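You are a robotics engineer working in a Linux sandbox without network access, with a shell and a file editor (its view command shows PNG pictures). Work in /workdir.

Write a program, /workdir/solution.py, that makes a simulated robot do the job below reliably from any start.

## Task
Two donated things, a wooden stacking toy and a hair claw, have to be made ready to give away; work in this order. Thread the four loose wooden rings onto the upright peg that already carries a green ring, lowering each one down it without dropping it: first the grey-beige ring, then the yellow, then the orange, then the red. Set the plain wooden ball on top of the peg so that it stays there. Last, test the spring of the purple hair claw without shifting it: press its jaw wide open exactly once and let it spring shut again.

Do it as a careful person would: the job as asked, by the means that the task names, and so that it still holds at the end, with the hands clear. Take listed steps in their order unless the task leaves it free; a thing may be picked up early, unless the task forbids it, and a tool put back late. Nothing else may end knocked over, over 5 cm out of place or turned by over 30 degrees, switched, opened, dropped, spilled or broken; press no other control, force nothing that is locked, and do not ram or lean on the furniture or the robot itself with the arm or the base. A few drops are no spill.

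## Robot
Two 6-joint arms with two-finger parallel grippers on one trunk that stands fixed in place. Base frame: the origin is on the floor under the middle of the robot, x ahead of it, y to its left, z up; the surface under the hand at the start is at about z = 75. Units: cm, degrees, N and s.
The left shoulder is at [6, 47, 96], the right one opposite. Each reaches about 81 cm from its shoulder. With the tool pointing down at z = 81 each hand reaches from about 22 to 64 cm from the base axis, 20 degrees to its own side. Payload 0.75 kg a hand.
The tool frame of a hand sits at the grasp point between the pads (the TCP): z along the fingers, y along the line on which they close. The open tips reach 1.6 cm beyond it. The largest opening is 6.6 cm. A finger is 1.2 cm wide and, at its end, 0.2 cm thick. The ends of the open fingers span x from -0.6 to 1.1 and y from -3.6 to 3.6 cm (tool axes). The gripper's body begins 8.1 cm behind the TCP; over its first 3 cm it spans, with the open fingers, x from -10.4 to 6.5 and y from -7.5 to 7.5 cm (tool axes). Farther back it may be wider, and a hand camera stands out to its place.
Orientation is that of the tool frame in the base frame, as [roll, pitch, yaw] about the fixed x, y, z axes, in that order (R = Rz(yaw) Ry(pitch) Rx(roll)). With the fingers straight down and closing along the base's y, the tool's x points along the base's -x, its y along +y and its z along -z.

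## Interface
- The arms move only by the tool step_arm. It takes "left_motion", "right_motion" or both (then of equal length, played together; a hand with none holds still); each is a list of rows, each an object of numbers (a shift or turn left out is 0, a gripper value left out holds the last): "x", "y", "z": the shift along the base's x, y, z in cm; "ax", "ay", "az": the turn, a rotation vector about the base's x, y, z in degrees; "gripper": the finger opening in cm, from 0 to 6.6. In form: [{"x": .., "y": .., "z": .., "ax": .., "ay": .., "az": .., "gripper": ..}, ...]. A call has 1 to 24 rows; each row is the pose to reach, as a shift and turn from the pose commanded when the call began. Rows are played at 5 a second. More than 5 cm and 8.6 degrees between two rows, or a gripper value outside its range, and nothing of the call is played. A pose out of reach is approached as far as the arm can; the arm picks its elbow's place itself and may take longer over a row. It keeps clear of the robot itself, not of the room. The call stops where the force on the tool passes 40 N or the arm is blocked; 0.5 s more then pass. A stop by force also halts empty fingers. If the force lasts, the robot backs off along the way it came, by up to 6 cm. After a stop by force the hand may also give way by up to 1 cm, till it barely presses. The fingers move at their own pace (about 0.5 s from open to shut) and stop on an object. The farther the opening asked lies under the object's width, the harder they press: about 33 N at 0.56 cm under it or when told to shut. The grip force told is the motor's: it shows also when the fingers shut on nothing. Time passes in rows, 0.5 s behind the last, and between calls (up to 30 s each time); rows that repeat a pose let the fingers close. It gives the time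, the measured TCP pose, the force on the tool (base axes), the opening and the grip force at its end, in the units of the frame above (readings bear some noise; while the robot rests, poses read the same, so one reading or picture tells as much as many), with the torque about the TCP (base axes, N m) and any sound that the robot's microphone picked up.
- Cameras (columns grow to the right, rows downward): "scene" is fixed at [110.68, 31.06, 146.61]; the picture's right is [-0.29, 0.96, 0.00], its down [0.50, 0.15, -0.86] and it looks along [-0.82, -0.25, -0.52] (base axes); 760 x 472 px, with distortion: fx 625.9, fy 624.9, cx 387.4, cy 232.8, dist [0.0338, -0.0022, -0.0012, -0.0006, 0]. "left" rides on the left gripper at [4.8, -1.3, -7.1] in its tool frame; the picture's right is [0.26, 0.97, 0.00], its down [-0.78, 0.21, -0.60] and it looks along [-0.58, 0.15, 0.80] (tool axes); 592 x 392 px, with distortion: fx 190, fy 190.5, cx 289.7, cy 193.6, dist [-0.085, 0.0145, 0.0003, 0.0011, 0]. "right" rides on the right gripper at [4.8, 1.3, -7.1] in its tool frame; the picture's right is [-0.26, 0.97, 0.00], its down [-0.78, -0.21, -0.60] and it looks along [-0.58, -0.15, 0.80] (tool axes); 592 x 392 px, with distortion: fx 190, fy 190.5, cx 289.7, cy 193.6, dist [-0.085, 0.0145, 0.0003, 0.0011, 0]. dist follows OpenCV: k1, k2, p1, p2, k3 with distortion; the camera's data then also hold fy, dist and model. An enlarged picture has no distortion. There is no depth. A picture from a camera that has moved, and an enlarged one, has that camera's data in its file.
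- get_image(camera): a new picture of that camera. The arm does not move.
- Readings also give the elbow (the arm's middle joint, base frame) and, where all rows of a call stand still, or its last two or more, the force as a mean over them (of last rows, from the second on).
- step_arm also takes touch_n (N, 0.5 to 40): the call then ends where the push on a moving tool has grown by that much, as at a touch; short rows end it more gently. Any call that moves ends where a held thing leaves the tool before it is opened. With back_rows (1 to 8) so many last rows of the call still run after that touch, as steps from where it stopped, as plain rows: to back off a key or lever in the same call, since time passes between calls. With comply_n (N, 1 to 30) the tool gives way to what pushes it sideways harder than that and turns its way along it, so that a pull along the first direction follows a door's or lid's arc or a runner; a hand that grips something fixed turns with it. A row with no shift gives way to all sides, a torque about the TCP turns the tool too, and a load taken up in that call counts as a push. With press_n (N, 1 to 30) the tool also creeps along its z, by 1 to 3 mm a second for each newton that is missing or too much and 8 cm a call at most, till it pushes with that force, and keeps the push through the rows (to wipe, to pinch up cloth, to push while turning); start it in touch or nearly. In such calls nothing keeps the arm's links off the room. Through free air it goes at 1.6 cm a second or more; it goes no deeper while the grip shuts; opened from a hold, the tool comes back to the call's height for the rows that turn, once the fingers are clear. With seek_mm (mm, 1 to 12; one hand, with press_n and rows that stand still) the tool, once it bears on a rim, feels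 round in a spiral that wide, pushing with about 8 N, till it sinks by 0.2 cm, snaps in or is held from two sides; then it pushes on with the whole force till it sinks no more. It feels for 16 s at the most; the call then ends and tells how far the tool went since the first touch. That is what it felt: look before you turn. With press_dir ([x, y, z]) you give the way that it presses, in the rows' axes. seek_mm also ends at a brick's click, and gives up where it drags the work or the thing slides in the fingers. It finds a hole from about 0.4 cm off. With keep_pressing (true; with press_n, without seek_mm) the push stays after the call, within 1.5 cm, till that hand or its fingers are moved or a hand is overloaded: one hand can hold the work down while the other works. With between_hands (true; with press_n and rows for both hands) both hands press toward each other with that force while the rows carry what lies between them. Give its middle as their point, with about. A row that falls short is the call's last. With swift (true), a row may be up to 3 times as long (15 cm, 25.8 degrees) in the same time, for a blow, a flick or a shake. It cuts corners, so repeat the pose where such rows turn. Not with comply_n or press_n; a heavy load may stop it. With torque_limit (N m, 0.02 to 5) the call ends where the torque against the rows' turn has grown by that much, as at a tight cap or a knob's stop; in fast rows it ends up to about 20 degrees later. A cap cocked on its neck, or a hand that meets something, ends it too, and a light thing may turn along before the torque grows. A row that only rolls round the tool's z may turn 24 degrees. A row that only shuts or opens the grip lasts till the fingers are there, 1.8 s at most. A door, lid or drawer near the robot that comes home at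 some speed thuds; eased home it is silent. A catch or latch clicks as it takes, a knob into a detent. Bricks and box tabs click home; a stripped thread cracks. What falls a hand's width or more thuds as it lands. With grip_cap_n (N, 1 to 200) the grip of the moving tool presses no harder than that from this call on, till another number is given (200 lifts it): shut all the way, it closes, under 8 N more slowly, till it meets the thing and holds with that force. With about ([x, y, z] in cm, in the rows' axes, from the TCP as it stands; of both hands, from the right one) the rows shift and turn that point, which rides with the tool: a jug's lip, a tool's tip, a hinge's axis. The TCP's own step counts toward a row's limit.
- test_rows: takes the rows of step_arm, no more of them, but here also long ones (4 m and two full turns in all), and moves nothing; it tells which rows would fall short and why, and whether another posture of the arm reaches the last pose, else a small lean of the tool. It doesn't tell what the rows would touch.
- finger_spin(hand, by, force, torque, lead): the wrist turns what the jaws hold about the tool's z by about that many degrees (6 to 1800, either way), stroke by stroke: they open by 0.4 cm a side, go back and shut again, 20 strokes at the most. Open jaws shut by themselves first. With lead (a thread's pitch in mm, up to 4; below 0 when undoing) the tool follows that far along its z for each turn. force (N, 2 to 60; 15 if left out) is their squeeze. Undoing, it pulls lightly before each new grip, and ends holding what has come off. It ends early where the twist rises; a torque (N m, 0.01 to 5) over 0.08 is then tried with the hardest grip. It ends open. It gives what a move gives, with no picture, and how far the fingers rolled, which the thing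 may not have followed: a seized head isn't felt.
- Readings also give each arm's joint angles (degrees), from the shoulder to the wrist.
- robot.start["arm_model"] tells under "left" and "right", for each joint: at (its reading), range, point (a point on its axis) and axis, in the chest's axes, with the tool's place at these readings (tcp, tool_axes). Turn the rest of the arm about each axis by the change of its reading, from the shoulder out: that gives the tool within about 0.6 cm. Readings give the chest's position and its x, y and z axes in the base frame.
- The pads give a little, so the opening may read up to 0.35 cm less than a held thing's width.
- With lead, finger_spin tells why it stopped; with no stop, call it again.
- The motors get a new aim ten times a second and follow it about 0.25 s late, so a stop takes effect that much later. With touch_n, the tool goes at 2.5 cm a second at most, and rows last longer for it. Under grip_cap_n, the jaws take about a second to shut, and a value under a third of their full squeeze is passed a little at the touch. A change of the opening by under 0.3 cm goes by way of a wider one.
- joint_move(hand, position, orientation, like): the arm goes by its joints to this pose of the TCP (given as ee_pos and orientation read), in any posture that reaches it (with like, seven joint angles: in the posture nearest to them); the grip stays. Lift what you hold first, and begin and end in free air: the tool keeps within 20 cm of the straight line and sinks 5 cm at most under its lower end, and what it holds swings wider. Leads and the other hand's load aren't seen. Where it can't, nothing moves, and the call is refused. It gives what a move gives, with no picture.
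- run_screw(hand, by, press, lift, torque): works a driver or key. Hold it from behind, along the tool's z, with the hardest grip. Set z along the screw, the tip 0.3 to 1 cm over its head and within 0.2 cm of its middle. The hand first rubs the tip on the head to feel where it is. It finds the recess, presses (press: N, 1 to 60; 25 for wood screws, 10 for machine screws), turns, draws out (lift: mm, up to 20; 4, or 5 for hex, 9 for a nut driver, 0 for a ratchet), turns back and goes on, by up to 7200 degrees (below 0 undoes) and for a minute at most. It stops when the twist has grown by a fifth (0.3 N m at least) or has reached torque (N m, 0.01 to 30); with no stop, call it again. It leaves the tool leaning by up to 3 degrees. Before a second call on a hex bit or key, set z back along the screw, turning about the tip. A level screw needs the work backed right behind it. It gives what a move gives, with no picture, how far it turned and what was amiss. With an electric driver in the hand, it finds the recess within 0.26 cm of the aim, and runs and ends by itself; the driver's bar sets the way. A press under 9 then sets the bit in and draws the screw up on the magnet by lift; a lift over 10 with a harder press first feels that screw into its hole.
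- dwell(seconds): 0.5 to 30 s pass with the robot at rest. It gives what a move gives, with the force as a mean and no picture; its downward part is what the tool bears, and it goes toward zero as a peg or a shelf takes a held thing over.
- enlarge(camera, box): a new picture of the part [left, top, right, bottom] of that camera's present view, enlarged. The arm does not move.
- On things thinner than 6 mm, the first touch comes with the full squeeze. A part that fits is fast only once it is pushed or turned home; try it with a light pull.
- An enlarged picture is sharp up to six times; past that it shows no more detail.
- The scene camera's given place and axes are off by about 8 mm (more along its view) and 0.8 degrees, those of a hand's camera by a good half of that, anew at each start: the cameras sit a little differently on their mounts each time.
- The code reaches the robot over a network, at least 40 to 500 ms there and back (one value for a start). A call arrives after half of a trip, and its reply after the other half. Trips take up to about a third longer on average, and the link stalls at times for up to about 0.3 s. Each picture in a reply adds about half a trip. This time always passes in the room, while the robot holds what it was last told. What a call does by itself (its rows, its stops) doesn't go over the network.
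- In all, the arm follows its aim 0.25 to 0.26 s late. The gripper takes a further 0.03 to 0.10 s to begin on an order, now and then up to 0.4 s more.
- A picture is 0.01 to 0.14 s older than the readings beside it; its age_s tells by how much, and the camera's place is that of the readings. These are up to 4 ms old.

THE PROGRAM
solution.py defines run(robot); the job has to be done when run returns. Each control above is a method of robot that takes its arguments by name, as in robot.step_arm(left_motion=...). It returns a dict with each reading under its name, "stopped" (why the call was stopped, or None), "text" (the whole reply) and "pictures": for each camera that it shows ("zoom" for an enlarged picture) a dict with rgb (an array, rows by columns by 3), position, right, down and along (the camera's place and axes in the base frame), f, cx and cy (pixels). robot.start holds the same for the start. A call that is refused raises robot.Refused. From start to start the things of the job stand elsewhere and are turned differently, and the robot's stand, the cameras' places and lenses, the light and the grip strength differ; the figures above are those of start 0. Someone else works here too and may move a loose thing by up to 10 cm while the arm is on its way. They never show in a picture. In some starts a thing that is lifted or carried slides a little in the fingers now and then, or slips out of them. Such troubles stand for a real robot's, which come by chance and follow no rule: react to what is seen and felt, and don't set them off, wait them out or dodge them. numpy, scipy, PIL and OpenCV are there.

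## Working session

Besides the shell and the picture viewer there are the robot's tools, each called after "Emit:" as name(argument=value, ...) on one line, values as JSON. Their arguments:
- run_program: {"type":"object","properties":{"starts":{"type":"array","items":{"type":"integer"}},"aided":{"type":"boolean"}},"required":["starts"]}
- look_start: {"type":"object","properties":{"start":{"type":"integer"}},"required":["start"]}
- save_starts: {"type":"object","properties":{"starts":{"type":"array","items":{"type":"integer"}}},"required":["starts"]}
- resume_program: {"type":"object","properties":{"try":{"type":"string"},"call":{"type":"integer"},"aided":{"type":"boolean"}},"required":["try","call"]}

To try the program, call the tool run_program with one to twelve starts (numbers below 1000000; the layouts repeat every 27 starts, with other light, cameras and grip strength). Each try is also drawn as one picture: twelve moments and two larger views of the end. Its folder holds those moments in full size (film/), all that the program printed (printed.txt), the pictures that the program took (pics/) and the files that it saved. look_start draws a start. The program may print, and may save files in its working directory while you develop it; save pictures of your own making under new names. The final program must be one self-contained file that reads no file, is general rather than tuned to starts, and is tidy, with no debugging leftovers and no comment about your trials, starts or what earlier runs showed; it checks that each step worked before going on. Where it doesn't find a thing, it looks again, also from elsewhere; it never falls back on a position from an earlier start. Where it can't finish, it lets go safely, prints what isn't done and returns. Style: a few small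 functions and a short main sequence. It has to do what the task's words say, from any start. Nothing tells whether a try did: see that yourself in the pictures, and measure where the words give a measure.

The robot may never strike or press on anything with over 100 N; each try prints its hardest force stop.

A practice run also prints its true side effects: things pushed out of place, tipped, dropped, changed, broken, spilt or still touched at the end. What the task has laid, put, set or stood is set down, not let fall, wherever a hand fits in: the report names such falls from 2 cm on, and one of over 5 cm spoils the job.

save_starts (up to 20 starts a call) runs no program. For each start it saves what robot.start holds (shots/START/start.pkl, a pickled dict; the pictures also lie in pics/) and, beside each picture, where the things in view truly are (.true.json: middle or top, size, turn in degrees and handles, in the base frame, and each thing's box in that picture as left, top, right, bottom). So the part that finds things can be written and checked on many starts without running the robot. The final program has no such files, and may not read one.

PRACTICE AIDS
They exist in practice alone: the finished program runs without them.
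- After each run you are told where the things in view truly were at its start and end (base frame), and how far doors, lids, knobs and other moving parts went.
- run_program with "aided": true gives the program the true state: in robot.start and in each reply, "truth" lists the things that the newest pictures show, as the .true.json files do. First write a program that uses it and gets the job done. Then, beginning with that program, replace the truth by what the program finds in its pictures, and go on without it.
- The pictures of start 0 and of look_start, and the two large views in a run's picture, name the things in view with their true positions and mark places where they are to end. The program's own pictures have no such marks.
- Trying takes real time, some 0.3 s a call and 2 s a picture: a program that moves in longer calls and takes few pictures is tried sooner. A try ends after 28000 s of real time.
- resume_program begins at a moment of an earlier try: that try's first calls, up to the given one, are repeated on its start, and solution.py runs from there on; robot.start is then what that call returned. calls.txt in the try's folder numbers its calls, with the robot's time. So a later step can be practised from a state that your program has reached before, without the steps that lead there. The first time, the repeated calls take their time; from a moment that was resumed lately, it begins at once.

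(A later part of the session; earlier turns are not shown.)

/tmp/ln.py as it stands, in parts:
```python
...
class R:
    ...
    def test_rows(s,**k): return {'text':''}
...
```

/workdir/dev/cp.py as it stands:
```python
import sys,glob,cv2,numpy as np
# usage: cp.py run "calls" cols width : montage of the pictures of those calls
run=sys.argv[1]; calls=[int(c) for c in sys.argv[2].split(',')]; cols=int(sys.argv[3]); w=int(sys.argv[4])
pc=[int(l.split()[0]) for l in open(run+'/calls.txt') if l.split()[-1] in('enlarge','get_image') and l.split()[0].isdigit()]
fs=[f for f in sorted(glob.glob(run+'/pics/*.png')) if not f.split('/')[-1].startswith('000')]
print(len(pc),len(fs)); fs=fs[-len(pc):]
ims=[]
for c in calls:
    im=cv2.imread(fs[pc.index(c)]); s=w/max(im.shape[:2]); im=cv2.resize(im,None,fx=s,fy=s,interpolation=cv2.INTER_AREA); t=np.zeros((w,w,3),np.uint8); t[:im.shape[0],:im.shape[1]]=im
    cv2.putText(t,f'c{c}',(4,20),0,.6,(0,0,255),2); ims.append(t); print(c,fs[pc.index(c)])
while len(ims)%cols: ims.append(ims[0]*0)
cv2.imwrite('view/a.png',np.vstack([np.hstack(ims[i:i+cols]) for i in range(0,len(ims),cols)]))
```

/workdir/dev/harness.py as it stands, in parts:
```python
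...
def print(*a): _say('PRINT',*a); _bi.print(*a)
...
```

```bash
cd /workdir && python3 dev/cp.py runs/046_start1033 "138,139,141,143,145,148,149,151,159,160,162,168" 4 390; cat dev/mk.sh; cat dev/harness.py; cat dev/when.py
```

```text
89 89
138 runs/046_start1033/pics/169_zoom.png
139 runs/046_start1033/pics/170_zoom.png
141 runs/046_start1033/pics/173_zoom.png
143 runs/046_start1033/pics/175_zoom.png
145 runs/046_start1033/pics/177_zoom.png
148 runs/046_start1033/pics/181_zoom.png
149 runs/046_start1033/pics/182_zoom.png
151 runs/046_start1033/pics/184_zoom.png
159 runs/046_start1033/pics/193_zoom.png
160 runs/046_start1033/pics/194_zoom.png
162 runs/046_start1033/pics/196_zoom.png
168 runs/046_start1033/pics/203_zoom.png
cd /workdir; cat dev/core.py dev/job.py $1 dev/harness.py > solution.py; cat dev/core.py dev/job.py > dev/clean.py; python3 -c "import ast;ast.parse(open('solution.py').read())"


# ======================= development harness =======================
import pickle as _pk, time as _tm, traceback as _tb, sys as _sys
np.set_printoptions(precision=2,suppress=True,linewidth=200)
_LOG=[]; _OUT=[]; _IMS=[]; _ST={'truth':{},'t':0}
def _say(*a): _OUT.append(f"{len(_LOG)-1:3d} {_ST['t']:5.0f}s "+' '.join(str(x) for x in a))
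def _things(r):
    out={}
    for t in r.get('truth') or []:
        n=t['name']
        if n=='stacking ring': n=min({'green':6.8,'grey-beige':6.4,'yellow':5.8,'orange':5.4,'red':4.9}.items(),key=lambda kv:abs(kv[1]-max(t['size'])))[0]
        out[{'stacking peg':'peg','wooden ball':'ball'}.get(n,n)]=t
    return out
class _Rec:
    def __init__(s,r): s._r=r; s.start=r.start; s.Refused=r.Refused; _LOG.append(('start',{},r.start)); _ST['truth']=_things(r.start)
    def __getattr__(s,n):
        f=getattr(s._r,n)
        def g(**k):
            r=f(**k); _LOG.append((n,k,r)); _ST['t']=r.get('time',_ST['t'])
            if r.get('pictures'): _ST['truth']=_things(r)
            ex=[l for l in r['text'].split('\n') if not l.startswith(('left_','right_','chest','time','right joints allow','left joints allow','taken','stops so far')) and 'times;' not in l]
            if ex or r.get('stopped'): _say('!!',r.get('stopped'),ex)
            return r
        return g
def _name(shape):
    c=shape[0].colour
    return {'wood':'peg','purple':'claw'}.get(c,c)
_FITS=[]; _init=View.__init__
def _ini(self,picture,pose,tint,in_front=()):
    _init(self,picture,pose,tint,in_front); self._src=(sum(len(r.get('pictures',{}))>0 for n,k,r in _LOG[1:]),{a:b for a,b in picture.items() if a!='rgb'},(pose.pos,pose.axes),tint,int(picture['rgb'].sum()))
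View.__init__=_ini
_refine=View.refine
def _ref(self,*a,**k):
    out=_refine(self,*a,**k); _ST.setdefault('ref',[]).append(out); return out
View.refine=_ref
_fit=View.match
def _ft(self,shape,expected,*a,**k):
    _ST['ref']=[]; res=_fit(self,shape,expected,*a,**k); n=_name(shape); t=_ST['truth'].get(n); e=''; true=None
    p,share=next((r for r in _ST['ref'] if r[0] is res[0]),(expected,0)); out=res[1]>GOOD_MATCH
    if t: true=np.array(t['centre'])+[0,0,6.3*(n=='peg')]; e=f"err {p.pos-true} true {t['centre']} tilt {t.get('tilt')}"
    if n=='claw' and 'hair claw jaw' in _ST['truth']: t=_ST['truth']['hair claw jaw']; true=np.array(t['pivot']); e=f"err {p.pos-true} true {t['pivot']} {t['axis']} now {t['now']}"
    lk=self.likeness(shape,p,np.zeros((1,6)),.25,np.nan)[0] if share else 0; d=expected.step_to(p)
    _say(f"  fit#{len(_IMS)} {n} share {share:.2f} like {lk:.2f} {'ok' if out else 'NO'} d {d[:3]} {d[3:].round(1)} {e}")
    im=self.rgb[...,::-1].copy(); pl,_,_,seen=self.outline(shape,p)
    for u,s in zip(self.project(pl),seen): cv2.circle(im,tuple(int(round(np.clip(v,-1e4,1e4))) for v in u),1,(0,255,0) if s else (255,0,255),-1)
    cv2.putText(im,f'#{len(_IMS)} c{len(_LOG)-1} {n} {share:.2f} {lk:.2f}',(4,im.shape[0]-8),0,.8,(0,0,255),2)
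    _FITS.append(dict(src=self._src,hidden=cv2.imencode('.png',self.hidden)[1],name=n,parts=len(shape),expected=(expected.pos,expected.axes),a=a,k=k,true=true,got=(p.pos,p.axes),share=share,score=res[1],ball=shape[0].points[:,2].max()>2.5,ok=bool(out),by=[f.name for f in _tb.extract_stack()[-9:-1] if f.name!='g']))
    _IMS.append(cv2.imencode('.jpg',im)[1])
    return res
View.match=_ft
def _trace(cls,n):
    f=getattr(cls,n)
    def g(self,*a,**k):
        _say('>',n,*[x for x in a if isinstance(x,(str,int,float,list))]); r=f(self,*a,**k); arm=getattr(self,'arm',self)
        _say('<',n,(r.pos if isinstance(r,Pose) else r),'at',arm.pose.pos,'lean',round(angle(arm.pose.axes[:,2],-UP)),'w',arm.width); return r
    setattr(cls,n,g)
for _n in ['survey','pick','align','lower','calibrate_mount','calibrate_skew','test_claw','put_back','is_seated','let_go']:
    for _c in (Job,Table):
        if hasattr(_c,_n): _trace(_c,_n)
import builtins as _bi
def print(*a): _say('PRINT',*a); _bi.print(*a)
_move=Arm.move
def _mv(self,goal,*a,**k):
    d=goal.pos-self.pose.pos; r=_move(self,goal,*a,**k); _say('    mv',d,'miss',self.pose.pos-goal.pos,'F',self.reading[self.side+'_wrist_force'],'w',self.width); return r
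Arm.move=_mv
_grip=Arm.grip
def _gr(self,*a,**k):
    _grip(self,*a,**k); _say('    grip',a,self.width,self.reading['right_finger_force'],self.pose.pos)
Arm.grip=_gr
_hole=View.hole_axes
def _ho(self,ball):
    K=[]; p=np.percentile
    def pp(*a,**k): K.append(p(*a,**k)); return K[-1]
    np.percentile=pp; r=_hole(self,ball); np.percentile=p
    _say('HOLE shade',round(float(K[-1].min()),2),'view',r is not None and round(angle(r[:,2],ball-self.pose.pos)),'tilt',r is not None and round(angle(r[:,2],UP)),'true',_ST['truth'].get('ball',{}).get('tilt')); return r
View.hole_axes=_ho
_fh=Job.find_hole
def _fh2(self):
    r=_fh(self); _say('HOLE off by',round(angle(r[:,2],self.held.axes[:,2])),'in hand',-r[:,2]); return r
Job.find_hole=_fh2
_op=Job.over_peg
def _op2(self,t,gap,*a): _ST['gap']=gap; return _op(self,t,gap,*a)
Job.over_peg=_op2
_fpg=Job.follow_peg
def _fpg2(self):
    peg=_fpg(self); n=self.table.in_hand
    if 'lower' in [f.name for f in _tb.extract_stack()]:
        o=(self.arm.pose@self.held)(-HEIGHT[n]*UP)-peg(_ST['gap']*UP); _say('OFFSET',round(norm(o),2),n,round(_ST['gap'],1),o,'pegtilt',round(angle(peg.axes[:,2],UP),1))
    return peg
Job.follow_peg=_fpg2
_run=run
def run(robot):
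    t=_tm.process_time()
    try: _run(_Rec(robot))
    except Exception: _say(_tb.format_exc()); _bi.print(_tb.format_exc()[-100:])
    finally:
        _say('cpu',_tm.process_time()-t)
        open('out.txt','w').write('\n'.join(_OUT)+'\n'); _pk.dump(_IMS,open('ims.pkl','wb')); _pk.dump(_FITS,open('fits.pkl','wb'))
        if type(robot).__name__!='Replay':
            for i,(n,k,r) in enumerate(_LOG): _LOG[i]=(n,k,{**r,'pictures':{c:{a:b for a,b in p.items() if a!='rgb'} for c,p in r.get('pictures',{}).items()}})
            _pk.dump(_LOG,open('log.pkl','wb'))
import pickle,numpy as np,sys
for r in sys.argv[2:]:
    L=pickle.load(open(f'/workdir/runs/{r}/log.pkl','rb')); last={}; pose=None
    for c,(n,k,x) in enumerate(L):
        if 'right_ee_pos' in x: pose=(x['right_ee_pos'],x['right_orientation'])
        for t in x.get('truth') or []:
            if t['name'] in sys.argv[1].split(','):
                p=np.array(t['centre']); l=last.get(t['name'])
                if l is not None and np.linalg.norm(p-l[1])>0.12: print(r,t['name'],l[0],'->',c,l[1],p,pose)
                last[t['name']]=(c,p)
```

View /workdir/view/a.png

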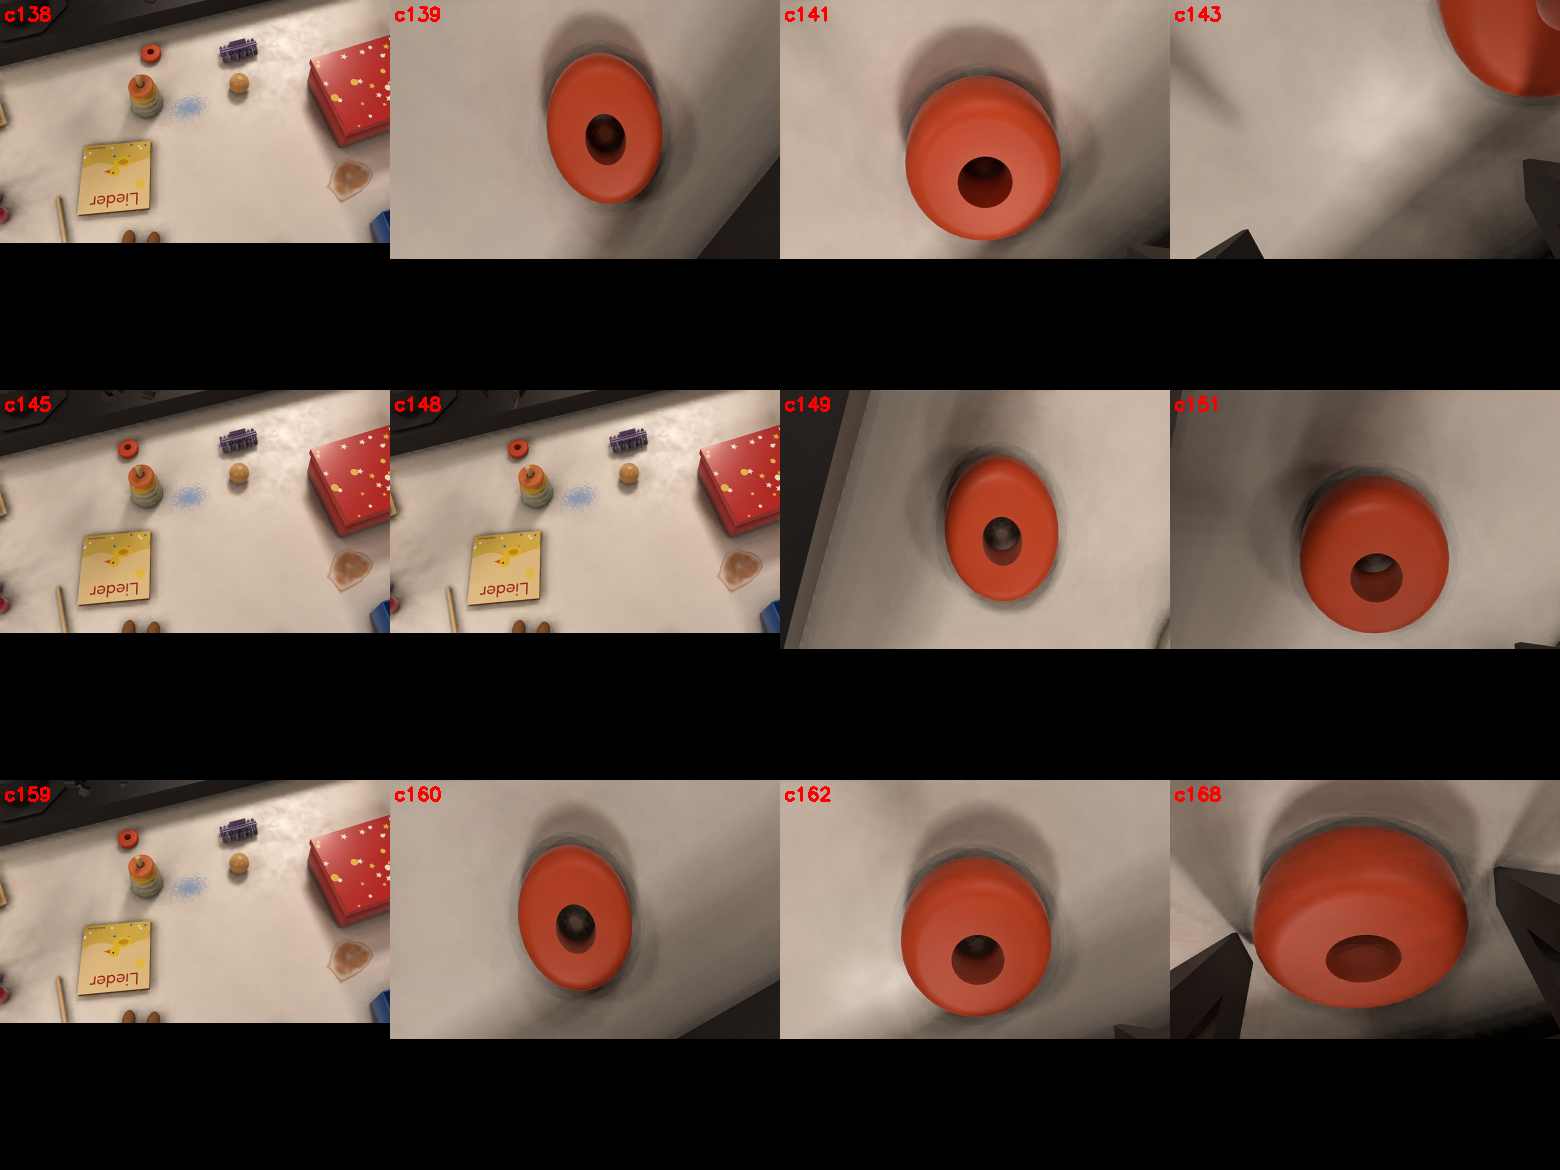

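```bash
cd /workdir && cat > solution.py <<'E'
def run(robot):
    print("\n".join(l for l in robot.start["text"].split("\n") if not l.startswith(("left_", "chest"))))
    print(robot.test_rows(right_motion=[{"z": -1.0}])["text"])
E
```

```text
(no output)
```

Emit:
resume_program(try="046_start1033", call=153)

```text
start 1033: the program ran to its end; ended at 286 s after 1 calls; force stops 0; side effects: none; picture: runs/047_start1033/film.png
truly, at the start (base frame, cm): stacking ring middle [50.8, -15.9, 75.9], turned 6.0 degrees; stacking peg middle [36.4, -23.7, 81.3], turned -145.0 degrees; stacking ring middle [38.5, -10.5, 75.9], turned -88.0 degrees; stacking ring middle [34.6, -34.4, 75.9], turned -120.0 degrees; stacking ring middle [23.8, -20.4, 75.9], turned 154.0 degrees; wooden ball middle [38.5, -2.6, 77.2], turned -60.0 degrees; hair claw jaw middle [30.8, 0.0, 76.7], turned to -0.0 degrees (shut 0.0, open 60.0); gift box lid middle [49.9, 27.0, 83.9], turned -88.0 degrees; nail polish bottle cap middle [48.1, -56.7, 79.5], turned -90.0 degrees; nail polish bottle cap middle [47.5, -59.7, 79.5], turned -90.0 degrees; nail polish bottle cap middle [45.1, -61.8, 79.5], turned -90.0 degrees; nail polish bottle cap middle [42.7, -63.9, 79.5], turned -90.0 degrees; packing card middle [42.0, 59.0, 75.0], turned -90.0 degrees; nail polish bottle cap middle [52.3, -55.5, 79.5], turned -90.0 degrees; nail polish bottle cap middle [50.8, -58.2, 79.5], turned -90.0 degrees; ink pad middle [54.0, 55.0, 75.8], turned -90.0 degrees
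truly, at the end (base frame, cm): stacking ring middle [36.2, -23.7, 79.6], turned 32.0 degrees; stacking peg middle [36.3, -23.7, 81.3], turned -145.0 degrees; stacking ring middle [36.3, -23.7, 81.4], turned -119.0 degrees; stacking ring middle [36.3, -23.7, 83.3], turned 177.0 degrees; stacking ring middle [23.7, -25.9, 75.9], turned 156.0 degrees; wooden ball middle [38.5, -2.6, 77.2], turned -60.0 degrees; hair claw jaw middle [30.8, 0.0, 76.7], turned to -0.0 degrees (shut 0.0, open 60.0); stacking ring middle [36.3, -23.7, 77.7], turned -145.0 degrees; hair claw middle [28.4, 0.0, 77.2], turned -90.0 degrees; song book middle [51.1, -33.0, 75.6], turned -102.0 degrees; gift box lid middle [49.9, 27.0, 83.9], turned -88.0 degrees; packing card middle [42.0, 59.0, 75.0], turned -90.0 degrees; ink pad middle [54.0, 55.0, 75.8], turned -90.0 degrees; rice cake bag middle [28.6, -63.9, 76.4], turned -167.0 degrees; rubber stamp middle [52.0, 65.0, 78.9], turned -90.0 degrees; nail polish bottle cap middle [48.1, -56.7, 79.5], turned -90.0 degrees
truly, parts that move: hair claw jaw turns from 0 (shut) to 60 (open) degrees: -0 at the start, -0 to -0 on the way, -0 at the end; kitchen scale tare button slides from 0 (shut) to 2 (open) mm: -0 at the start, -0 to -0 on the way, -0 at the end
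time: 285.2
right_ee_pos: [23.87, -26.83, 80.51]
right_orientation: [-178.6, 17.7, 136.5]
right_wrist_force: [0.5, 0.1, 6.1]
right_torque: [-0.25, 0.08, -0.17]
right_width: 6.59
right_finger_force: 0.0
right_joint angles: [60.8, 10.8, 0.0, 135.1, -25.0, 42.9, 124.2]
right_elbow: [11.46, -36.86, 124.37]
right hand out of reach, approached as far as the arm can: row 1 (row 1: the arm would meet the robot's body; short by 1.4 cm and 0.0 degrees)
right joints allow a turn about the tool's z of: [0.0, -70.0]
right hand would fall short: row 1 (row 1: the arm would meet the robot's body; short by 1.0 cm and 0.0 degrees; no clear posture reaches the last pose from here; it does with the tool turned by [-10.0, 10.0, -5.0] degrees about the base axes)
```

```bash
cd /workdir && cp dev/final_v5.py solution.py && cmp solution.py runs/046_start1033/solution.py && echo restored
```

```text
restored
```

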